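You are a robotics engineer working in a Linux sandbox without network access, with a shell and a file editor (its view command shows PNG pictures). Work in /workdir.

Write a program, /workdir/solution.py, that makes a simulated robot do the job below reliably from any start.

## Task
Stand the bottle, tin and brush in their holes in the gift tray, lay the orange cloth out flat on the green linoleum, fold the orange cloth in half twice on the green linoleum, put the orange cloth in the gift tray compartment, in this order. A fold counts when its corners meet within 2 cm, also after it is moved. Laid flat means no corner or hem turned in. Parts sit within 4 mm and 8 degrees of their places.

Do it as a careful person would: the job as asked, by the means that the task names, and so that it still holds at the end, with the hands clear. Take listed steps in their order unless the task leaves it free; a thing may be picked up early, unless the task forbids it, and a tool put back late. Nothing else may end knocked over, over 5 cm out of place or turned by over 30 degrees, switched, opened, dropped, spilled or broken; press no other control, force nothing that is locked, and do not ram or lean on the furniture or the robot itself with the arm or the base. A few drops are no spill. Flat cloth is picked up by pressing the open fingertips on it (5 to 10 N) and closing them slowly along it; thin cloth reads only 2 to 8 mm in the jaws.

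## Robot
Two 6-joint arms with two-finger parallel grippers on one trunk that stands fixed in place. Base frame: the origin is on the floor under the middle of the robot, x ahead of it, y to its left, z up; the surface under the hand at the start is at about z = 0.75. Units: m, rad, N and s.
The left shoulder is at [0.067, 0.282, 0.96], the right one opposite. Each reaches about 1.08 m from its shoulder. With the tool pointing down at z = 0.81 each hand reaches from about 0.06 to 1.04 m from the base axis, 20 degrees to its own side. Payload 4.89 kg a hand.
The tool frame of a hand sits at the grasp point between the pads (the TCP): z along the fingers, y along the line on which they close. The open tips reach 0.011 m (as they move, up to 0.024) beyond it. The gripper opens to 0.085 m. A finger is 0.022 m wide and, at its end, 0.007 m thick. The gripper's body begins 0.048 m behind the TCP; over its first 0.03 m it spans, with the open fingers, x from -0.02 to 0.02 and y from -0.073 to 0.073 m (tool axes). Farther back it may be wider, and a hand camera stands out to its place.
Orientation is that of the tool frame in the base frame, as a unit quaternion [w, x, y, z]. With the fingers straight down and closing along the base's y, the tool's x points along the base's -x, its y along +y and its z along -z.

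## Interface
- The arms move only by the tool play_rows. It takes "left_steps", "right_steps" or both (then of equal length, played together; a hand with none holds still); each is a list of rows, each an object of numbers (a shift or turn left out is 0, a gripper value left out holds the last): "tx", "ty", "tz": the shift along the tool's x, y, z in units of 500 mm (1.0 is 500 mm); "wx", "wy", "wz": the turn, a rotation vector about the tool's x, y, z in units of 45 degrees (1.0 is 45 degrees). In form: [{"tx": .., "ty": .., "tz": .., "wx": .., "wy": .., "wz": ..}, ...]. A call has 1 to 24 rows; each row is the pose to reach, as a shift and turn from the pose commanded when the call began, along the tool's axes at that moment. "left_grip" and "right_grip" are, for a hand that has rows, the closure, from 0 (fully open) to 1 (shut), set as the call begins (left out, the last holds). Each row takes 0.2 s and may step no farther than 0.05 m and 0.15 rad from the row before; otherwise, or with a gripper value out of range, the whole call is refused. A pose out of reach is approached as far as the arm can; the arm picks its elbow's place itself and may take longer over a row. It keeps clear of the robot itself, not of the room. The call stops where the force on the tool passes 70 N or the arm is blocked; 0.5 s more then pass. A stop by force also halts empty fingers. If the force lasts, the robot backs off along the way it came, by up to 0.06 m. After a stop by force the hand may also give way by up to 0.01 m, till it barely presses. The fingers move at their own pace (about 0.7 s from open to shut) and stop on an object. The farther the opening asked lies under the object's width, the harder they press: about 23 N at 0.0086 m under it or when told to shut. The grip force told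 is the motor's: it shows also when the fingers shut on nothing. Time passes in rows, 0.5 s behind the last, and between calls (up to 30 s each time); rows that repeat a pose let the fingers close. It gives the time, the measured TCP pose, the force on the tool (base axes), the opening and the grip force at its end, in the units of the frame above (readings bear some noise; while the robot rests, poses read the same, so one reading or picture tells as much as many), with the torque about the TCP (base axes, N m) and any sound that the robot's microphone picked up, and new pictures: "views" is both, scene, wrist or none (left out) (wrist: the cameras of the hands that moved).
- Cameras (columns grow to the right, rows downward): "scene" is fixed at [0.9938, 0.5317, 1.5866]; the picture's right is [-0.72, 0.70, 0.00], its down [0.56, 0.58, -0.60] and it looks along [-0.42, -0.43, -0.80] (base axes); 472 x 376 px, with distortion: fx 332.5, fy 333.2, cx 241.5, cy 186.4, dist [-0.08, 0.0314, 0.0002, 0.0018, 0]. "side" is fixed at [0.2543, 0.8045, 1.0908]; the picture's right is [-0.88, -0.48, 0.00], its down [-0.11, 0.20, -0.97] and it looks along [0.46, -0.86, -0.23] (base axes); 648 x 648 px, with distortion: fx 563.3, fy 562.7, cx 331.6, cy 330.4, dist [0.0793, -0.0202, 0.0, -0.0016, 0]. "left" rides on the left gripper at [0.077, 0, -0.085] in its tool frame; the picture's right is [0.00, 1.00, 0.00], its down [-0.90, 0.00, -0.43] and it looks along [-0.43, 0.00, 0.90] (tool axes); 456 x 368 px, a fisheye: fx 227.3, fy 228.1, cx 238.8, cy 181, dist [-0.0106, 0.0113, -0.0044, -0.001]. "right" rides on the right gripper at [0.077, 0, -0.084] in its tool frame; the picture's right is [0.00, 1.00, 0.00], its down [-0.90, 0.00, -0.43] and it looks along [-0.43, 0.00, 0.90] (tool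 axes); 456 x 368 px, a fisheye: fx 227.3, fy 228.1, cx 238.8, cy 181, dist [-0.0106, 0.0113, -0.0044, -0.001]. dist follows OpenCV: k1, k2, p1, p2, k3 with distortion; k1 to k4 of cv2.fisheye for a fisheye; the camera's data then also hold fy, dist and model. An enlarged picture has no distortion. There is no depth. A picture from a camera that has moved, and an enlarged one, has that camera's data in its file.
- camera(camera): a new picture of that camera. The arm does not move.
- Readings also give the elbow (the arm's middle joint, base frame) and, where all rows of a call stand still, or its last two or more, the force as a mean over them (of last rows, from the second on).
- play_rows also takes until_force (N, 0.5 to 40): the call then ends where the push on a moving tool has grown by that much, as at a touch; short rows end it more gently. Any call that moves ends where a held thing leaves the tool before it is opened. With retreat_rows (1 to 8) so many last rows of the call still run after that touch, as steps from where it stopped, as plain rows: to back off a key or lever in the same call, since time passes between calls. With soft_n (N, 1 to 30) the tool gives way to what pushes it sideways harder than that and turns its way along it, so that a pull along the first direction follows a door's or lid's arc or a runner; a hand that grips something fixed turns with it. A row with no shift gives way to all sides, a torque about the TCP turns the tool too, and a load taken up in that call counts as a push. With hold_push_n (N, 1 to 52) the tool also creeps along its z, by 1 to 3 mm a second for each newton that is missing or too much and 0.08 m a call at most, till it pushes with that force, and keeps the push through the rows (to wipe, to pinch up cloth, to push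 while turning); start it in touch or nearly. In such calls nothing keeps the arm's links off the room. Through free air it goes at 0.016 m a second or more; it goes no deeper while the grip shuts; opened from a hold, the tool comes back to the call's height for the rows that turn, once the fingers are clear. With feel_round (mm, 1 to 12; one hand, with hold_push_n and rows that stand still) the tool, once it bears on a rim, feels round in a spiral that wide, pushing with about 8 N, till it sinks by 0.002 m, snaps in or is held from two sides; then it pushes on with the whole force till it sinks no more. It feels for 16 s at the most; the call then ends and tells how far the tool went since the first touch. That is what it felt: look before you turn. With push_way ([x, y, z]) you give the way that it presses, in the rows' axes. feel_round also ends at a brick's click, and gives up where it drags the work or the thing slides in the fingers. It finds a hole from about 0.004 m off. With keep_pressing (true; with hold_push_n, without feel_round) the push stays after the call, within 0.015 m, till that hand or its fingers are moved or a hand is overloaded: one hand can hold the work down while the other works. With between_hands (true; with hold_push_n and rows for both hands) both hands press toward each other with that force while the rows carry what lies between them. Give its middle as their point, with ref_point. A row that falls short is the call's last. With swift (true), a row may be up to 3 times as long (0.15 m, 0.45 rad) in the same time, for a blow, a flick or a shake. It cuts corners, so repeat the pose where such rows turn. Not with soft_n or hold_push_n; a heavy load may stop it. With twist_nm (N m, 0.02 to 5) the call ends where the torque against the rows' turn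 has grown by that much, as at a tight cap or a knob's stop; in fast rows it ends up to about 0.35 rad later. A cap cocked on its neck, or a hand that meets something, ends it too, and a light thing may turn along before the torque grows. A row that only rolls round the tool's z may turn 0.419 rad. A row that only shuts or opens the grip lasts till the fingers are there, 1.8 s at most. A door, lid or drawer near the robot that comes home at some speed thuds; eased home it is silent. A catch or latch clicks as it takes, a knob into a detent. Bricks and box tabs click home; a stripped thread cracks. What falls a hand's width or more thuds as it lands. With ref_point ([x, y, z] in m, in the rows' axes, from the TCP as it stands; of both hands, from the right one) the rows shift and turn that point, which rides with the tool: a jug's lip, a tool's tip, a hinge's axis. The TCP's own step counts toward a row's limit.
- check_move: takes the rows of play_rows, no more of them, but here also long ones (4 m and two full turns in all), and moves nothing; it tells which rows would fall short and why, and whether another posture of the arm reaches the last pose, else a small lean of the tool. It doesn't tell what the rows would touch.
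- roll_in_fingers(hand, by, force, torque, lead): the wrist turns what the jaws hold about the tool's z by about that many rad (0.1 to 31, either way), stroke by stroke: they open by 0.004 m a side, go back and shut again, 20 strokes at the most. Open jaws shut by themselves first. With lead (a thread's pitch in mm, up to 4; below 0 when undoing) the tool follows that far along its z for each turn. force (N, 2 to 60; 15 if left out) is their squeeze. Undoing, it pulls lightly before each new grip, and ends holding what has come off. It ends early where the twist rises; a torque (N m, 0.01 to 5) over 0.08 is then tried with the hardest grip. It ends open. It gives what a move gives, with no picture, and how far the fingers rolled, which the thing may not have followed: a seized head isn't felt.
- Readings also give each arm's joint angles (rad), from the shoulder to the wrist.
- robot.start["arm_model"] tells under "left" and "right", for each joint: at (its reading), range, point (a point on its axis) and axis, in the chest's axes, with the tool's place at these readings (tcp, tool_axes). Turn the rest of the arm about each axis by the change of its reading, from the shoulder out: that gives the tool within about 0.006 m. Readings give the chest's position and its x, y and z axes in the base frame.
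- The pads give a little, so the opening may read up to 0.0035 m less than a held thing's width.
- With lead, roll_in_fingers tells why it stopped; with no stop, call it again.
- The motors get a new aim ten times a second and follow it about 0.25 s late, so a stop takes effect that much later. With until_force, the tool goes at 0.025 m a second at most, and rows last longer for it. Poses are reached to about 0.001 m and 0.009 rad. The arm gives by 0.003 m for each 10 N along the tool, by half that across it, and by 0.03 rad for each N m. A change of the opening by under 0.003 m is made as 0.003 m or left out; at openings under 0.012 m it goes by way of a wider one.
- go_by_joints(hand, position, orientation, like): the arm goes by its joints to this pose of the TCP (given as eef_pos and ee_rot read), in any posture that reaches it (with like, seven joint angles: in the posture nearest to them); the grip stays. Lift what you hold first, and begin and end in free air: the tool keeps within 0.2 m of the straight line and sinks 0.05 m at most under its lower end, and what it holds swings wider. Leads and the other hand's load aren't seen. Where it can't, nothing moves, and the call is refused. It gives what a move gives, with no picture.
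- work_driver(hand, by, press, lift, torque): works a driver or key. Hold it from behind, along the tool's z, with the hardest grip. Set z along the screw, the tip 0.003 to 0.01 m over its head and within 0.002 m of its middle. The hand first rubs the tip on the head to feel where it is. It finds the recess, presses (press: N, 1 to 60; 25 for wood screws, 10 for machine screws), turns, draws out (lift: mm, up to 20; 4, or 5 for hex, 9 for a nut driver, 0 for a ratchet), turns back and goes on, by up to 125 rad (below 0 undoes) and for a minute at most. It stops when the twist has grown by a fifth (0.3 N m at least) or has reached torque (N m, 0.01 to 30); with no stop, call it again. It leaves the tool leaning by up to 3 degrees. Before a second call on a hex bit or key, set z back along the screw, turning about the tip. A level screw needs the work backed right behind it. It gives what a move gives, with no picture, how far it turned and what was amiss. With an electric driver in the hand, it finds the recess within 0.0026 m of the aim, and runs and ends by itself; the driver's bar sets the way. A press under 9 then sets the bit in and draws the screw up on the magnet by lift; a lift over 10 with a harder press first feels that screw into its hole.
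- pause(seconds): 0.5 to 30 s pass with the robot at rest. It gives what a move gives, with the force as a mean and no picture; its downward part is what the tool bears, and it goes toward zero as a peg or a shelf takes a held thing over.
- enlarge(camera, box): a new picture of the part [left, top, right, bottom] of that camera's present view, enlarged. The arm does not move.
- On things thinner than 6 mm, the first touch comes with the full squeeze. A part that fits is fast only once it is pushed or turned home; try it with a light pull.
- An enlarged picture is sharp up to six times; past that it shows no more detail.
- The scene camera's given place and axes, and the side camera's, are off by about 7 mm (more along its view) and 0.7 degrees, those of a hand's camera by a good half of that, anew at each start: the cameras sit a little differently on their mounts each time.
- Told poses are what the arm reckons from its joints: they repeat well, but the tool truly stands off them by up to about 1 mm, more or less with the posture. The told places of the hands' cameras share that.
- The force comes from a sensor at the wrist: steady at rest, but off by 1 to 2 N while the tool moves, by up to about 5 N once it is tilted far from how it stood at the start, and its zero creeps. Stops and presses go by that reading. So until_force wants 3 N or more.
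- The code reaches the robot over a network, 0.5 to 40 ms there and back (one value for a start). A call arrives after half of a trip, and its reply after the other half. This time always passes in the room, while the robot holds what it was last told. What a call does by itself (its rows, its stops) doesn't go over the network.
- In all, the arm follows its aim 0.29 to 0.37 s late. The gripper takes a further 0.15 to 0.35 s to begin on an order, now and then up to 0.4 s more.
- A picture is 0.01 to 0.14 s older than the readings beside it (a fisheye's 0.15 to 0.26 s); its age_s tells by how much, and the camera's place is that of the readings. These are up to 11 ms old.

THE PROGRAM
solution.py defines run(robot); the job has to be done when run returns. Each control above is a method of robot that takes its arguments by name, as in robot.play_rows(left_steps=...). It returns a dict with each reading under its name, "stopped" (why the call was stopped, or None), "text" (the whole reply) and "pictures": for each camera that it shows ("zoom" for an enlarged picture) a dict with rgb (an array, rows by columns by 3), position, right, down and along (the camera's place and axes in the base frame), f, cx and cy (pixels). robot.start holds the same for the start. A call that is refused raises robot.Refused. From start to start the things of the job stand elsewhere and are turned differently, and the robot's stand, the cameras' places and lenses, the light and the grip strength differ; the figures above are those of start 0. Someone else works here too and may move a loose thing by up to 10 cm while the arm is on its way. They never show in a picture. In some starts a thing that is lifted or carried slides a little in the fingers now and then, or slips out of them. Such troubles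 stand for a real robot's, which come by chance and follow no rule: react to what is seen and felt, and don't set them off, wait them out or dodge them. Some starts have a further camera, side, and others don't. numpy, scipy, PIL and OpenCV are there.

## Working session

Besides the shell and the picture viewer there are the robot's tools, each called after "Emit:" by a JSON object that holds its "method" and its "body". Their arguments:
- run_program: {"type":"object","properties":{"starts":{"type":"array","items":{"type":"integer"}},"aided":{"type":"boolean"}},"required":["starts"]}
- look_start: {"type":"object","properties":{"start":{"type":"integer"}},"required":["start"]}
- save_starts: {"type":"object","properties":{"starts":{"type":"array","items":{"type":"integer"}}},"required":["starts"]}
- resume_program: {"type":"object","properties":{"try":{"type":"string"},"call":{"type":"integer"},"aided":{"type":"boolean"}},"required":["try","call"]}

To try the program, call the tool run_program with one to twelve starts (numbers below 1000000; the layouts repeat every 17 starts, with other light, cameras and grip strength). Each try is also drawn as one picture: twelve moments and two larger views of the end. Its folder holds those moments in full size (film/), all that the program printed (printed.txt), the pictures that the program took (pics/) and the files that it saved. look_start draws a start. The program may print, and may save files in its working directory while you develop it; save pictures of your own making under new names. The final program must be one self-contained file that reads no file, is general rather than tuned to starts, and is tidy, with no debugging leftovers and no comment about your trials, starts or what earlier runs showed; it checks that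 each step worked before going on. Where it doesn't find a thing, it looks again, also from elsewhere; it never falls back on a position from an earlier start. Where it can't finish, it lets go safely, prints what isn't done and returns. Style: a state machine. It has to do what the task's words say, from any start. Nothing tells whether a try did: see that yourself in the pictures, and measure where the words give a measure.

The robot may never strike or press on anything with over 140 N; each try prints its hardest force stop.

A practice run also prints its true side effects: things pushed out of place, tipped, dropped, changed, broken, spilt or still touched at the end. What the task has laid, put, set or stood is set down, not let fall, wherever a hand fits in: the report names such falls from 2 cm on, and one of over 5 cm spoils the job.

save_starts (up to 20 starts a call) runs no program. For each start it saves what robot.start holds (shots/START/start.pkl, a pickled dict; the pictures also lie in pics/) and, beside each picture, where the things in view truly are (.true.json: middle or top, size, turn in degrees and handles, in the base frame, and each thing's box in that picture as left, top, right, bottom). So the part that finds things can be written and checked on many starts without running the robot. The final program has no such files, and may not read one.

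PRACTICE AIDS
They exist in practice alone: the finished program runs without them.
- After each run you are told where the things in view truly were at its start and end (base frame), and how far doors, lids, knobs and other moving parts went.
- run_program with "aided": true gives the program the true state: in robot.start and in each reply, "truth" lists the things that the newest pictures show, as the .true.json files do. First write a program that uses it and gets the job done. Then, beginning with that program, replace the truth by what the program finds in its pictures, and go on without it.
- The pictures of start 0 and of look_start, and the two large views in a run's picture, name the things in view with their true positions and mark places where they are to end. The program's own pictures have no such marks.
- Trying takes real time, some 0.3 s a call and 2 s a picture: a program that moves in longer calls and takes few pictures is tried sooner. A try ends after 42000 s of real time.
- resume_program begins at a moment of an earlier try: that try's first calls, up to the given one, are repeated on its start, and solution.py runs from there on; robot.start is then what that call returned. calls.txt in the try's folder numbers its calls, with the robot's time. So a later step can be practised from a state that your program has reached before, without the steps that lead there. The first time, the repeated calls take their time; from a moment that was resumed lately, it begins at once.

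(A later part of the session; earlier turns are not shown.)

```bash
cd /workdir/dev; cat core.py calib.py
```

```text
import time

import cv2
import numpy as np
from scipy import ndimage
from scipy.optimize import least_squares
from scipy.spatial.transform import Rotation

HANDS = ("left", "right")
UP = np.array([0.0, 0.0, 1.0])
DOWN = np.diag([-1.0, 1.0, -1.0])
FULL_OPENING = 0.0853
TABLE = 0.75


# ---------------------------------------------------------------- geometry

def unit(v):
    v = np.asarray(v, float)
    return v / (np.linalg.norm(v) + 1e-12)


def norm(v):
    return float(np.linalg.norm(v))


def heading(v):
    return float(np.arctan2(v[1], v[0]))


def way(angle):
    return np.array([np.cos(angle), np.sin(angle)])


def across(v):
    """The vector turned a quarter turn to the left."""
    return np.array([-v[1], v[0]])


def wrap(angle, period=2 * np.pi):
    return (angle + period / 2) % period - period / 2


def at(xy, z):
    return np.array([xy[0], xy[1], z], float)


def spin(rotvec):
    return Rotation.from_rotvec(rotvec).as_matrix()


def tool(yaw=0.0, pitch=0.0):
    """Fingers down, turned by yaw and swung forward by pitch about the line on which they close."""
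    return spin(UP * yaw) @ spin([0, -pitch, 0]) @ DOWN


def leaned(rot, toward, angle):
    """The orientation with the fingers swung by angle toward a level direction."""
    return spin(-angle * at(across(unit(toward)), 0)) @ rot


def yaw_of(rot):
    return wrap(heading(rot[:, 1]) - np.pi / 2)


def turn_between(start, end):
    """The turn from one orientation to another in tool axes, the way round that the wrist can go."""
    turn = Rotation.from_matrix(start.T @ end).as_rotvec()
    swing = yaw_of(end) - yaw_of(start)
    if abs(swing) > 2 and (start @ turn)[2] * swing < 0:
        turn = turn * (1 - 2 * np.pi / norm(turn))
    return turn


def tip_reach(opening):
    """How far the finger tips stand out beyond the TCP at this opening."""
    return float(np.interp(opening, [0, 0.02, 0.038, 0.06, 0.08, 0.0853],
                           [0.0245, 0.0245, 0.023, 0.0193, 0.013, 0.011]))


def gripper_boxes(opening):
    """One half of the gripper as boxes: spans along the tool's x, y and z."""
    w, tip = opening / 2, tip_reach(opening)
    return [((-0.011, 0.011), (w, w + 0.007), (tip - 0.04, tip)),
            ((-0.011, 0.011), (w, w + 0.015), (tip - 0.04, tip - 0.018)),
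            ((-0.018, 0.018), (w, w + 0.030), (tip - 0.06, tip - 0.040)),
            ((-0.02, 0.02), (0, max(0.062, w + 0.031)), (-0.078, -0.048))]


def lattice(spans, spacing=0.01):
    axes = [np.linspace(low, high, int((high - low) / spacing) + 2) for low, high in spans]
    return np.stack(np.meshgrid(*axes), -1).reshape(-1, len(spans))


# ---------------------------------------------------------------- arms

class Arms:
    """Moves both arms in base coordinates and keeps the newest readings."""

    def __init__(self, robot):
        self.robot = robot
        self.last = robot.start
        self.moved = False
        self.links = {h: self._links(h) for h in HANDS}

    def _links(self, hand):
        model = self.robot.start["arm_model"][hand]
        point = np.array(model["point"]) + self.robot.start["chest position"]
        side = unit(model["axis"][1])
        flat = lambda v: norm(v - side * (v @ side))
        return dict(base=point[0], offset=float((point[6] - point[0]) @ side),
                    length=flat(point[3] - point[0]) + flat(point[4] - point[3]),
                    wrist=flat(point[6] - point[4] - UP * (point[6][2] - point[4][2])),
                    hand=float(point[4][2] - model["tcp"][2] - self.robot.start["chest position"][2]))

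    def _wrist(self, hand, pos, rot):
        """Where the forearm ends, the way from there to the wrist, and the way from the wrist to the tool's axis."""
        link = self.links[hand]
        wrist = np.asarray(pos) - link["hand"] * rot[:, 2]
        out = (wrist - link["base"])[:2]
        side = at(across(way(heading(out) - np.arcsin(np.clip(link["offset"] / norm(out), -1, 1)))), 0)
        ahead = unit(np.cross(rot[:, 2], side)) * link["wrist"]
        return wrist - link["offset"] * side - ahead, link["offset"] * side, ahead

    def spare_reach(self, hand, pos, rot):
        """How much farther the arm could stretch at this pose; below 0 it is out of reach."""
        return self.links[hand]["length"] - norm(self._wrist(hand, pos, rot)[0] - self.links[hand]["base"])

    def body(self, hand, pos, rot, opening):
        """The gripper, its camera and the wrist at a pose as balls: rows of x, y, z and radius."""
        half = np.vstack([lattice(box) for box in gripper_boxes(opening)])
        skin = np.c_[np.vstack([half, half * [1, -1, 1]]), np.zeros(2 * len(half))]
        core = [(0.077, 0, -0.095, 0.028), (0.045, 0, -0.1, 0.025)] + [(0, 0, -z, 0.045) for z in np.arange(0.1, 0.26, 0.03)]
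        balls = np.vstack([skin, core])
        balls[:, :3] = pos + balls[:, :3] @ rot.T
        end, side, ahead = self._wrist(hand, pos, rot)
        back = unit(at(self.links[hand]["base"] - end, 0))
        wrist = [end + side * t for t in np.arange(-0.2, 1.2, 0.15)] + [end + side + ahead / 2]
        wrist += [end + back * t for t in (0.04, 0.08, 0.12)]
        return np.vstack([balls, np.c_[wrist, np.full(len(wrist), 0.045)]])

    def pos(self, hand):
        return np.array(self.last[hand + "_eef_pos"], float)

    def rot(self, hand):
        w, x, y, z = self.last[hand + "_ee_rot"]
        return Rotation.from_quat([x, y, z, w]).as_matrix()

    def opening(self, hand):
        return float(self.last[hand + "_width"])

    def force(self, hand):
        return np.array(self.last[hand + "_force"], float)

    def tips(self, hand):
        return self.pos(hand) + self.rot(hand)[:, 2] * tip_reach(self.opening(hand))

    def call(self, name, **args):
        reply = getattr(self.robot, name)(**args)
        if "left_eef_pos" in reply:
            self.last = reply
        self.moved = name == "play_rows"
        return reply

    def _rows(self, hand, poses):
        pos, rot = self.pos(hand), self.rot(hand)
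        rows = []
        for p, r in poses:
            shift = rot.T @ (p - pos) / 0.5
            turn = Rotation.from_matrix(rot.T @ r).as_rotvec() / (np.pi / 4)
            rows.append(dict(zip(("tx", "ty", "tz", "wx", "wy", "wz"), map(float, np.r_[shift, turn]))))
        return rows

    @staticmethod
    def _grips(hands, opening):
        if opening is None:
            return {}
        if not isinstance(opening, dict):
            opening = dict.fromkeys(hands, opening)
        return {h + "_grip": float(np.clip(1 - w / FULL_OPENING, 0, 1)) for h, w in opening.items()}

    def go(self, *stops, step=0.047, opening=None, **options):
        """Goes through the stops: dicts of hand -> (position, orientation or None), with a step of their own if given."""
        hands = [h for h in HANDS if any(h in stop for stop in stops)]
        now = {h: (self.pos(h), self.rot(h)) for h in hands}
        path = {h: [] for h in hands}
        for stop in stops:
            legs, count = {}, 0
            for h in hands:
                p, r = stop.get(h, now[h])
                p, r = np.asarray(p, float), now[h][1] if r is None else r
                turn = turn_between(now[h][1], r)
                legs[h] = (now[h], p - now[h][0], turn)
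                rows = max(norm(p - now[h][0]) / stop.get("step", step), norm(turn) / (0.3 if options.get("swift") else 0.14))
                count = max(count, int(np.ceil(rows - 0.01)))
                now[h] = (p, r)
            for h, ((p, r), shift, turn) in legs.items():
                path[h] += [(p + shift * k / count, r @ spin(turn * k / count)) for k in range(1, count + 1)]
        for h in hands:
            path[h] = path[h] or [now[h]]
        for first in range(0, len(path[hands[0]]), 24):
            rows = {h + "_steps": self._rows(h, path[h][first:first + 24]) for h in hands}
            reply = self.call("play_rows", **rows, **self._grips(hands, opening), **options)
            if reply.get("stopped"):
                break
            opening = None
        return reply

    def grip(self, hands, opening, rows=1, **options):
        steps = {h + "_steps": [{}] * rows for h in hands}
        return self.call("play_rows", **steps, **self._grips(hands, opening), **options)


# ---------------------------------------------------------------- pictures

def project(pic, points):
    """The pixels at which points of the base frame appear in a picture."""
    d = np.asarray(points, float) - pic["position"]
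    x, y, z = d @ pic["right"], d @ pic["down"], d @ pic["along"]
    k = pic.get("dist")
    if pic.get("model") == "fisheye":
        r = np.hypot(x, y) + 1e-12
        t = np.arctan2(r, z)
        t = t * np.polyval([k[3], k[2], k[1], k[0], 1], t * t)
        u, v = x / r * t, y / r * t
    else:
        z = np.maximum(z, 1e-3)
        u, v = x / z, y / z
        if k is not None:
            r2 = np.minimum(u * u + v * v, 4)
            gain = np.polyval([k[4], k[1], k[0], 1], r2)
            u, v = (u * gain + 2 * k[2] * u * v + k[3] * (r2 + 2 * u * u),
                    v * gain + k[2] * (r2 + 2 * v * v) + 2 * k[3] * u * v)
    return np.stack([pic["cx"] + pic["f"] * u, pic["cy"] + pic.get("fy", pic["f"]) * v], -1)


class Plan:
    """A picture redrawn as seen from straight above on one level: rows follow x, columns y."""

    def __init__(self, pic, centre, half, z, cell=0.001):
        half = np.broadcast_to(half, 2)
        self.origin, self.cell, self.z = np.asarray(centre[:2], float) - half, cell, z
        self.eye = np.asarray(pic["position"])
        rows, cols = np.mgrid[:int(2 * half[0] / cell) + 1, :int(2 * half[1] / cell) + 1]
        self.xy = self.place(np.stack([cols, rows], -1))
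        self.uv = project(pic, np.dstack([self.xy, np.full(rows.shape, z)])).astype(np.float32)
        self.rgb = self.redraw(pic["rgb"])
        self.seen = self.redraw(pic.get("free", np.ones(pic["rgb"].shape[:2])).astype(np.float32)) > 0.99

    def redraw(self, image):
        return cv2.remap(np.ascontiguousarray(image), self.uv[..., 0], self.uv[..., 1], cv2.INTER_LINEAR)

    def place(self, pixels):
        return self.origin + np.asarray(pixels, float)[..., ::-1] * self.cell

    def pixel(self, xy):
        return ((np.asarray(xy, float)[..., :2] - self.origin) / self.cell)[..., ::-1]

    def sample(self, image, xy):
        pixels = self.pixel(xy)
        return ndimage.map_coordinates(image.astype(np.float32), [pixels[..., 1].ravel(), pixels[..., 0].ravel()],
                                       order=1).reshape(pixels.shape[:-1])


def tints(rgb, blur=0.8):
    """Redness, yellowness and brightness of each pixel."""
    smooth = cv2.GaussianBlur(rgb.astype(np.float32), (0, 0), blur) + 2
    r, g, b = np.moveaxis(np.log(smooth), -1, 0)
    return np.dstack([r - g, g - b, np.log(smooth.max(-1))])


def free_view(pic, pos, rot, opening):
    """The pixels of a hand's picture that its own gripper does not cover."""
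    free = np.ones(pic["rgb"].shape[:2], np.uint8)
    for box in gripper_boxes(opening):
        grid = lattice(np.array(box) + [-0.002, 0.002])
        for side in (1, -1):
            pixels = np.clip(project(pic, pos + (grid * [1, side, 1]) @ rot.T), -2e4, 2e4)
            cv2.fillConvexPoly(free, cv2.convexHull(pixels.astype(np.int32)), 0)
    return (free > 0) & (cv2.blur(pic["rgb"].max(-1), (3, 3)) > 6)


# ---------------------------------------------------------------- hand cameras

AXES = ("right", "down", "along")


def remounted(pic, fix):
    """The picture with its camera shifted by fix[:3] and turned by fix[3:], both in the axes of its tool."""
    turn = pic["tool"] @ spin(fix[3:]) @ pic["tool"].T
    return dict(pic, position=pic["position"] + pic["tool"] @ fix[:3], **{a: turn @ pic[a] for a in AXES})


def crest(before, top, after):
    """Where a parabola through three values has its top, counted from the middle one."""
    return 0.5 * (before - after) / (before - 2 * top + after - 1e-9)


def table_matches(one, other, centre, half):
    """Pairs of places at which two pictures show the same mark on the table."""
    plans = [Plan(pic, centre, half, TABLE) for pic in (one, other)]
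    greys = [cv2.cvtColor(plan.rgb, cv2.COLOR_RGB2GRAY).astype(np.float32) for plan in plans]
    greys = [cv2.GaussianBlur(g, (0, 0), 0.8) - cv2.GaussianBlur(g, (0, 0), 5) for g in greys]
    size, roam = 12, 20
    usable = (tints(plans[0].rgb)[..., 0] < 0.4) & (plans[0].rgb.max(-1) > 60) & plans[0].seen & plans[1].seen
    usable = ndimage.minimum_filter(usable, 2 * size + 5)
    usable[:size + roam] = usable[-size - roam:] = usable[:, :size + roam] = usable[:, -size - roam:] = False
    marks = cv2.goodFeaturesToTrack(greys[0], 150, 0.005, 10, mask=usable.astype(np.uint8), blockSize=15)
    pairs = []
    for col, row in ([] if marks is None else marks[:, 0].astype(int)):
        patch, field = [g[row - r:row + r + 1, col - r:col + r + 1] for g, r in zip(greys, (size, size + roam))]
        score = cv2.matchTemplate(field, patch, cv2.TM_CCOEFF_NORMED)
        i, j = np.unravel_index(np.argmax(score), score.shape)
        if score[i, j] > 0.8 and 0 < min(i, j) and max(i, j) < 2 * roam:
            shift = np.array([j + crest(*score[i, j - 1:j + 2]), i + crest(*score[i - 1:i + 2, j])]) - roam
            pairs.append([at(plans[0].place(np.array([col, row]) + d), TABLE) for d in (0, shift)])
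    return np.array(pairs).reshape(-1, 2, 3)


def mount_error(pics, centre, half):
    """How a hand's camera is off its told place, from pictures of one piece of table at several turns."""
    links = [(a, b, table_matches(a, b, centre, half)) for i, a in enumerate(pics) for b in pics[:i]]
    spread = np.array([0.003] * 3 + [0.006] * 3)

    def landed(pic, points, fix):
        eye = pic["position"] + pic["tool"] @ fix[:3]
        rays = (points - pic["position"]) @ pic["tool"] @ spin(fix[3:]).T @ pic["tool"].T
        return (eye + rays * (TABLE - eye[2]) / rays[:, 2:])[:, :2]

    def gaps(fix):
        return np.vstack([landed(a, pairs[:, 0], fix) - landed(b, pairs[:, 1], fix) for a, b, pairs in links])

    best = np.zeros(6)
    if len(gaps(best)) < 30:
        return best, 0
    for scale in np.repeat([0.01, 0.004, 0.002, 0.001], 4):
        weight = 1 / (1 + np.sum(gaps(best) ** 2, 1, keepdims=True) / scale ** 2)
        best = least_squares(lambda fix: np.r_[(gaps(fix) * weight).ravel() / 0.001, fix / spread],
                             best, x_scale=spread, max_nfev=3).x
    return best, int(np.sum(np.linalg.norm(gaps(best), axis=1) < 0.001))
```

```bash
cd /workdir/dev; cat things.py bench.py
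```

```text
# ---------------------------------------------------------------- things

LINO = 0.19
TRAY_TOP = TABLE + 0.03
TRAY_HALF = (0.103, 0.136)
COMPARTMENT = ((0.0, 0.0335), (0.0965, 0.0965))
HOLES = {"bottle": ((-0.069, -0.099), 0.0183), "tin": ((-0.0072, -0.099), 0.026),
         "brush": ((0.0655, -0.099), (0.028, 0.0135))}

# Redness, yellowness and brightness over those of the linoleum, and how far each may stray.
COLOURS = {
    "lino": ((0.0, 0.0, -0.05), (0.11, 0.09, 0.5)),
    "oak": ((0.47, 0.19, 0.33), (0.09, 0.09, 0.3)),
    "cap": ((0.32, -0.09, -0.6), (0.1, 0.085, 0.42)),
    "glass": ((0.80, 0.52, -0.55), (0.18, 0.28, 0.45)),
    "lid": ((0.42, 0.56, 0.45), (0.16, 0.24, 0.35)),
    "handle": ((0.66, 0.20, 0.25), (0.11, 0.14, 0.32)),
    "seat": ((0.38, 0.10, 0.24), (0.06, 0.08, 0.2)),
    "walnut": ((0.68, 0.24, -0.2), (0.16, 0.18, 0.45)),
    "scrap": ((1.1, -0.03, 0.0), (0.35, 0.14, 0.5)),
}


def outside(points, size, middle=(0, 0)):
    """How far points lie outside a circle (size: its radius) or a rectangle (size: half of its sides)."""
    d = np.asarray(points) - middle
    if np.isscalar(size):
        return np.linalg.norm(d, axis=-1) - size
    d = np.abs(d) - size
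    return np.linalg.norm(np.maximum(d, 0), axis=-1) + np.minimum(d.max(-1), 0)


def rim(size, middle=(0, 0), spacing=0.002):
    """Points on such a circle or rectangle, and the ways that lead out of it there."""
    if np.isscalar(size):
        normals = way(np.linspace(0, 2 * np.pi, int(2 * np.pi * size / spacing), endpoint=False)).T
        return middle + size * normals, normals
    points, normals = [], []
    for n in np.array([[1, 0], [0, 1], [-1, 0], [0, -1]]):
        length = abs(across(n) @ size)
        for t in np.linspace(-0.85, 0.85, int(1.7 * length / spacing)):
            points.append(middle + n * size + across(n) * length * t)
            normals.append(n)
    return np.array(points), np.array(normals, float)


class Pose:
    """Where a thing stands, how it is turned, and the level of its foot."""

    def __init__(self, xy, yaw=0.0, base=TABLE):
        self.xy, self.yaw, self.base = np.array(xy[:2], float), float(yaw), base
        self.axes = np.array([way(yaw), across(way(yaw))])

    def world(self, points):
        return self.xy + np.asarray(points) @ self.axes

    def local(self, points):
        return (np.asarray(points)[..., :2] - self.xy) @ self.axes.T


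# What a thing shows from above: (height, colour, size, middle, band of distances from its rim, weight).
LOOKS = {
    "lino": [(0, "lino", (LINO, LINO), (0, 0), (-0.03, 0), 1), (0, "lino", (LINO, LINO), (0, 0), (0, 0.02), -1)],
    "tray": [(0.03, "oak", TRAY_HALF, (0, 0), (-1, 0), 1), (0.03, "oak", TRAY_HALF, (0, 0), (0.003, 0.03), -0.7)],
    "bottle": [(0.089, "cap", 0.0105, (0, 0), (-1, -0.002), 0.65), (0.089, "cap", 0.0105, (0, 0), (0.003, 0.008), -0.5),
               (0.06, "glass", 0.0175, (0, 0), (-0.006, 0), 0.6)],
    "tin": [(0.03, "lid", 0.02, (0, 0), (-1, -0.001), 1), (0.03, "lid", 0.02, (0, 0), (0.002, 0.012), -0.8)],
    "brush": [(0.038, "handle", (0.03, 0.014), (0, 0), (-1, -0.001), 1),
              (0.038, "handle", (0.03, 0.014), (0, 0), (0.003, 0.012), -0.9)],
    "scrap": [(0.025, "scrap", (0.0425, 0.0825), (0, 0), (-1, 0), 1),
              (0.025, "scrap", (0.0425, 0.0825), (0, 0), (0.003, 0.02), -0.7)],
    "chair": [(0.091, "seat", (0.078, 0.05), (0, -0.02), (-1, 0), 0.6),
              (0.091, "seat", (0.078, 0.07), (0, 0), (0.005, 0.02), -0.3),
              (0.222, "walnut", (0.078, 0.01), (0, 0.05), (-1, 0), 0.6),
              (0.222, "walnut", (0.078, 0.01), (0, 0.05), (0.015, 0.03), -0.3)],
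}
TURNS = {"lino": [0], "bottle": [0], "tin": [0], "tray": range(0, 180, 4), "brush": range(0, 180, 10),
         "scrap": range(0, 180, 10), "chair": range(0, 360, 10)}


def likeness(pic, colour):
    middle, stray = COLOURS[colour]
    d = (tints(pic["rgb"], 0.6) - pic["lino"] - middle) / stray
    return (1 / (1 + np.sum(d ** 4, -1))).astype(np.float32)


def locate(name, pics, centre, half, base=TABLE, cell=0.002):
    """The pose within half of centre at which the pictures best show this thing, and how well (up to about 1)."""
    reach = int(max(norm(size) + norm(middle) + band[1] for _, _, size, middle, band, _ in LOOKS[name]) / cell) + 1
    span = np.asarray(half) + reach * cell
    maps = {}
    for height, colour in {look[:2] for look in LOOKS[name]}:
        plans = [Plan(pic, centre, span, base + height, cell) for pic in pics]
        total = sum(plan.redraw(likeness(pic, colour)) * plan.seen for plan, pic in zip(plans, pics))
        maps[height, colour] = ((total + 0.025) / (sum(plan.seen for plan in plans) + 0.1)).astype(np.float32)
    grid = np.moveaxis(np.mgrid[-reach:reach + 1, -reach:reach + 1], 0, -1) * cell
    best = (-1.0, None)
    for yaw in np.radians(TURNS[name]):
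        points, score = Pose((0, 0), yaw).local(grid), 0
        for height, colour, size, middle, band, weight in LOOKS[name]:
            d = outside(points, size, middle)
            kernel = ((band[0] <= d) & (d <= band[1])).astype(np.float32)
            score = score + weight * cv2.matchTemplate(maps[height, colour], kernel / kernel.sum(), cv2.TM_CCORR)
        row, col = np.unravel_index(np.argmax(score), score.shape)
        if score[row, col] > best[0]:
            best = (float(score[row, col]), Pose(plans[0].place([col + reach, row + reach]), yaw, base))
    return best[1], best[0]


def tray_edges():
    rims = [rim(size, middle) for middle, size in HOLES.values()]
    rims.append(rim(COMPARTMENT[1], COMPARTMENT[0], 0.008))
    points, normals = rim(TRAY_HALF, spacing=0.008)
    return np.vstack([p for p, _ in rims] + [points]), np.vstack([-n for _, n in rims] + [normals])


# Edges on a thing's top: height, points, the ways in which the picture falls off there, and the tints that fall.
EDGES = {
    "lino": (0, *rim((LINO, LINO), spacing=0.006), (-1, 0, 0)),
    "tray": (0.03, *tray_edges(), (0, 0, 1)),
    "bottle": (0.089, *rim(0.0105, spacing=0.001), (-1, -0.7, 0)),
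    "tin": (0.03, *rim(0.02), (0, 1, 0)),
    "brush": (0.035, *rim((0.03, 0.014), spacing=0.0015), (1.5, 0.5, 0)),
}


def fit_edges(name, pic, pose, searches=(0.006, 0.003, 0.0015)):
    """Draws a pose onto the thing's edges in a picture; also gives the share of the edges in view that agree."""
    height, points, normals, mix = EDGES[name]
    image = tints(pic["rgb"], 0.7) @ np.array(mix, np.float32)
    free, eye = pic["free"].astype(np.float32), pic["position"]
    level, turns, rises = pose.base + height, len(TURNS[name]) > 1, name == "tray"
    for search in np.repeat(searches, 2):
        steps = np.arange(-search - 0.001, search + 0.0011, 0.00025)
        out, edge = normals @ pose.axes, pose.world(points)
        xy = edge[:, None] + out[:, None] * steps[:, None]
        uv = project(pic, np.dstack([xy, np.full(xy.shape[:2], level)])).astype(np.float32)
        profile, seen = [cv2.remap(im, uv[..., 0], uv[..., 1], cv2.INTER_LINEAR) for im in (image, free)]
        fall = (profile[:, :-8] - profile[:, 8:] + profile[:, 2:-6] - profile[:, 6:-2]) / 1.5
        seen = seen.min(1) > 0.99
        gap, strong = steps[np.argmax(fall, 1) + 4], seen & (fall.max(1) > 0.05)
        if strong.sum() < 15:
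            return pose, 0.0
        arm = edge - pose.xy
        slope = np.c_[out, turns * (arm[:, 0] * out[:, 1] - arm[:, 1] * out[:, 0]),
                      (rises and search < 0.01) * np.sum((edge - eye[:2]) * out, 1) / (eye[2] - level)]
        move = np.zeros(4)
        for scale in (search, search / 2, search / 4, search / 4):
            weight = strong / (1 + ((gap - slope @ move) / scale) ** 2)
            move = np.linalg.lstsq(np.vstack([slope * weight[:, None], np.diag([0.1, 0.1, 0.001, 0.3])]),
                                   np.r_[gap * weight, 0, 0, 0, 0.3 * (pose.base + height - level)], rcond=None)[0]
        pose, level = Pose(pose.xy + move[:2], pose.yaw + move[2], pose.base), level + move[3]
    fit_edges.level = level
    return pose, float(np.sum(strong & (np.abs(gap - slope @ move) < 0.001)) / max(seen.sum(), 0.5 * len(seen)))


def lino_tint(pic, centre, half):
    """The tints of the largest evenly green patch on the table."""
    plan = Plan(pic, centre, half, TABLE, 0.004)
    tint = plan.redraw(tints(pic["rgb"]))
    green = np.clip(0.1 - tint[..., 0], 0, 0.4) * (tint[..., 1] > -0.05) * plan.seen
    row, col = np.unravel_index(np.argmax(cv2.blur(green.astype(np.float32), (25, 25))), green.shape)
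    patch = tint[max(row - 12, 0):row + 13, max(col - 12, 0):col + 13].reshape(-1, 3)
    return np.median(patch, 0)


# The room that a thing takes up: (size, middle, height).
SOLIDS = {
    "bottle": [(0.0175, (0, 0), 0.072), (0.011, (0, 0), 0.089)],
    "tin": [(0.025, (0, 0), 0.03)],
    "brush": [((0.03, 0.014), (0, 0), 0.04)],
    "tray": [(TRAY_HALF, (0, 0), 0.03)],
    "scrap": [((0.0475, 0.0875), (0, 0), 0.03)],
    "chair": [((0.08, 0.072), (0, 0), 0.095), ((0.08, 0.014), (0, 0.05), 0.255)],
}


def clearance(balls, things):
    """The least gap between balls (x, y, z, radius) and things (name -> pose)."""
    least = 1.0
    for name, pose in things.items():
        for size, middle, height in SOLIDS[name]:
            beside, over = outside(pose.local(balls), size, middle), balls[:, 2] - pose.base - height
            gap = np.where((beside > 0) & (over > 0), np.hypot(beside, over), np.maximum(beside, over))
            least = min(least, float(np.min(gap - balls[:, 3])))
    return least


def skin(name, pose):
    """A thing's foot and top as balls."""
    return np.vstack([np.c_[pose.world(points), np.full(len(points), pose.base + z), np.zeros(len(points))]
                      for size, middle, height in SOLIDS[name] for z in (0, height)
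                      for points in [rim(size, middle, 0.008)[0]]])


class Eyes:
    """Takes pictures, with the hands' cameras put right and the colours measured against the linoleum."""

    def __init__(self, arms):
        self.arms, self.tint = arms, {}
        self.fix = {h: np.zeros(6) for h in HANDS}
        self.mount = {}
        for hand in HANDS:
            pic, rot = arms.robot.start["pictures"][hand], arms.rot(hand)
            self.mount[hand] = dict(pic, position=rot.T @ (pic["position"] - arms.pos(hand)),
                                    **{a: rot.T @ pic[a] for a in AXES})

    def dressed(self, pic, camera):
        pic = dict(pic, lino=self.tint.get(camera), free=np.ones(pic["rgb"].shape[:2], bool))
        if camera in HANDS:
            pic = remounted(dict(pic, tool=self.arms.rot(camera)), self.fix[camera])
            pic["free"] = free_view(pic, self.arms.pos(camera), pic["tool"], self.arms.opening(camera))
        return pic

    def _take(self, name, **args):
        if self.arms.moved:
            time.sleep(0.3)
        return self.arms.call(name, **args)["pictures"]

    def wide(self, camera):
        return self.dressed(self._take("camera", camera=camera)[camera], camera)

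    def close(self, hand, centre, half, z=TABLE):
        """An enlarged picture of a level patch."""
        half = np.broadcast_to(half, 2)
        patch = np.array([at(centre[:2] + half * (i, j), z) for i in (-1, 0, 1) for j in (-1, 0, 1)])
        pixels = project(self.mount[hand], (patch - self.arms.pos(hand)) @ self.arms.rot(hand))
        height, width = self.mount[hand]["rgb"].shape[:2]
        low = np.clip(pixels.min(0), (0.08 * width, 0), (0.7 * width, 0.6 * height))
        high = np.clip(pixels.max(0), low + 60, (0.94 * width, 0.82 * height))
        return self.dressed(self._take("enlarge", camera=hand, box=[int(v) for v in (*low, *high)])["zoom"], hand)


# ---------------------------------------------------------------- the work place

class Trouble(Exception):
    """A step did not work out."""


class Bench:
    """What stands where, and how the hands get about without touching it."""

    def __init__(self, robot):
        self.arms = Arms(robot)
        self.eyes = Eyes(self.arms)
        self.lino = None
        self.things = {}

    def on_lino(self, x, y):
        return self.lino + (x, y)

    def others(self, *names):
        return {name: pose for name, pose in self.things.items() if name not in names}

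    def room(self, hand, pos, rot, opening, things):
        """How well a pose keeps clear of things and within reach, in metres up to 0.02."""
        spare = self.arms.spare_reach(hand, pos, rot)
        return min(0.02, 2 * spare, clearance(self.arms.body(hand, pos, rot, opening), things))

    def overhead(self, hand, xy, height, yaw=0.0, opening=FULL_OPENING):
        """A pose with the hand's camera at this height, as nearly over xy as reach and room allow."""
        home = unit(self.arms.links[hand]["base"][:2] - xy)
        options = [(0.1 * short + 0.1 * rise + 0.003 * abs(turn), short, rise, turn) for short in np.arange(0, 0.5, 0.02)
                   for rise in (0, 0.06, 0.15) for turn in (0, 0.5, -0.5, 1, -1) if abs(yaw + turn) < 2]
        for _, short, rise, turn in sorted(options):
            rot = tool(yaw + turn)
            pos = at(xy + home * short, height + rise) - rot @ self.eyes.mount[hand]["position"]
            if self.arms.spare_reach(hand, pos, rot) > 0.01 and self.room(hand, pos, rot, opening, self.things) > 0.015:
                return pos, rot
        raise Trouble("there is no room to look from")

    def route(self, hand, pos, rot, opening=None, load=None, ignore=()):
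        """Stops that take a hand, and the balls that it carries, to a pose: as low as keeps clear of things."""
        start, turned = self.arms.pos(hand), self.arms.rot(hand)
        turn, things = turn_between(turned, rot), self.others(*ignore)
        opening = max(self.arms.opening(hand), opening or 0)

        def gap(p, r):
            balls = self.arms.body(hand, p, r, opening)
            if load is not None:
                balls = np.vstack([balls, np.c_[p + (load[:, :3] - start) @ turned @ r.T, load[:, 3]]])
            return clearance(balls, things)

        need = min(0.018, gap(pos, rot) - 0.002)
        shares = np.linspace(0, 1, int(max(norm(pos - start) / 0.03, norm(turn) / 0.25)) + 2)
        low, high = sorted((start[2], pos[2]))
        for level in [low] + [high + rise for rise in (0, 0.015, 0.03, 0.05, 0.08, 0.12, 0.18, 0.26)]:
            first, last = at(start, max(start[2], level)), at(pos, max(pos[2], level))
            if all(gap(first + (last - first) * t, turned @ spin(turn * t)) > need for t in shares):
                break
        return [{hand: leg} for leg in ((first, turned), (last, rot), (pos, rot))]

    def travel(self, opening=None, **goals):
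        """Takes empty hands to their poses, at the same time."""
        routes = [self.route(hand, *goal, opening) for hand, goal in goals.items()]
        stops = [{h: leg for stop in legs for h, leg in stop.items()} for legs in zip(*routes)]
        self.move(*stops, step=0.08, opening=opening, swift=True)

    def move(self, *stops, **options):
        """A move that nothing is meant to stop."""
        reply = self.arms.go(*stops, **options)
        if reply.get("stopped"):
            raise Trouble("a move was stopped: " + str(reply["stopped"]))

    def parked(self, hand):
        return at(self.on_lino(-0.2, 0.42 if hand == "left" else -0.3), 1.05), tool()

    def find_lino(self):
        pics = []
        for camera in ("scene", *HANDS):
            pic = self.eyes.wide(camera)
            pic["lino"] = self.eyes.tint[camera] = lino_tint(pic, (0.75, 0.0), (0.25, 0.45))
            pics += [pic] * bool(pic["lino"][0] < -0.08)
        pose, score = locate("lino", pics, (0.75, 0.0), (0.25, 0.4), cell=0.005) if pics else (None, 0)
        if score < 0.2:
            raise Trouble("the linoleum is not to be seen")
        self.lino = pose.xy

    def survey(self):
        """Looks the table over at three turns of the hands, puts their cameras right and notes what stands where."""
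        centres = dict(left=self.on_lino(-0.02, 0.24), right=self.on_lino(-0.04, -0.34))
        wide, close = {h: [] for h in HANDS}, {h: [] for h in HANDS}
        self.eyes.fix = {h: np.zeros(6) for h in HANDS}
        first = -1 if yaw_of(self.arms.rot("right")) < 0 else 1
        for yaw, aside, z in ((1.3 * first, 0.06, 1.09), (0, -0.08, 1.14), (-1.3 * first, 0.0, 1.07)):
            self.travel(FULL_OPENING, left=(at(centres["left"] + (0, aside / 2), z - 0.07), tool(yaw)),
                        right=(at(centres["right"] + (0, aside), z), tool(yaw)))
            for hand in HANDS:
                wide[hand].append(self.eyes.wide(hand))
                close[hand].append(self.eyes.close(hand, centres[hand], 0.18))
        for hand in HANDS:
            self.eyes.fix[hand], marks = mount_error(close[hand], centres[hand], 0.2)
            if marks < 25:
                raise Trouble(f"the {hand} camera shows too few marks on the table")
            self.eyes.tint[hand] = np.median([lino_tint(pic, self.lino, 0.17) for pic in wide[hand]], 0)
            wide[hand] = [dict(remounted(pic, self.eyes.fix[hand]), lino=self.eyes.tint[hand]) for pic in wide[hand]]
        self.lino = np.median([fit_edges("lino", pic, Pose(self.lino), (0.04, 0.015, 0.004))[0].xy for pic in wide["left"]], 0)
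        for name, pics in (("chair", wide["right"]), ("scrap", wide["right"])):
            pose, score = locate(name, pics, self.on_lino(0.05, -0.55), (0.3, 0.3), cell=0.005)
            if score > 0.3:
                self.things[name] = pose
        for name in ("tray", *HOLES):
            self.spot(name, wide["right"], self.on_lino(0.05, -0.3), (0.27, 0.4))

    def spot(self, name, pics, centre, half, base=TABLE):
        """Notes a thing's pose if the pictures show it."""
        if name == "tray":
            pose, _ = locate(name, pics, centre, half, cell=0.005)
            pose, score = max((fit_edges(name, pic, Pose(pose.xy, pose.yaw + flip), (0.015, 0.007, 0.003))
                               for pic in pics for flip in (0, np.pi)), key=lambda fit: fit[1])
        else:
            pose, score = locate(name, pics, centre, half, base, 0.001 if np.max(half) < 0.05 else 0.002)
        if score > 0.4:
            self.things[name] = pose
        return score > 0.4

    def seek(self, name):
        """Looks for a thing from one place after another, beginning where it was last seen."""
        places = [self.on_lino(x, y) for x, y in ((-0.08, -0.3), (0.1, -0.2), (-0.08, -0.1), (0.08, -0.45), (-0.1, -0.5))]
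        if name in self.things:
            places.insert(0, self.things[name].xy - (0.04, 0))
        for xy in places:
            self.travel(FULL_OPENING, right=self.overhead("right", xy, 1.14))
            if self.spot(name, [self.eyes.wide("right")], xy, 0.25):
                return
        self.things.pop(name, None)
        raise Trouble(f"the {name} is not to be seen")
```

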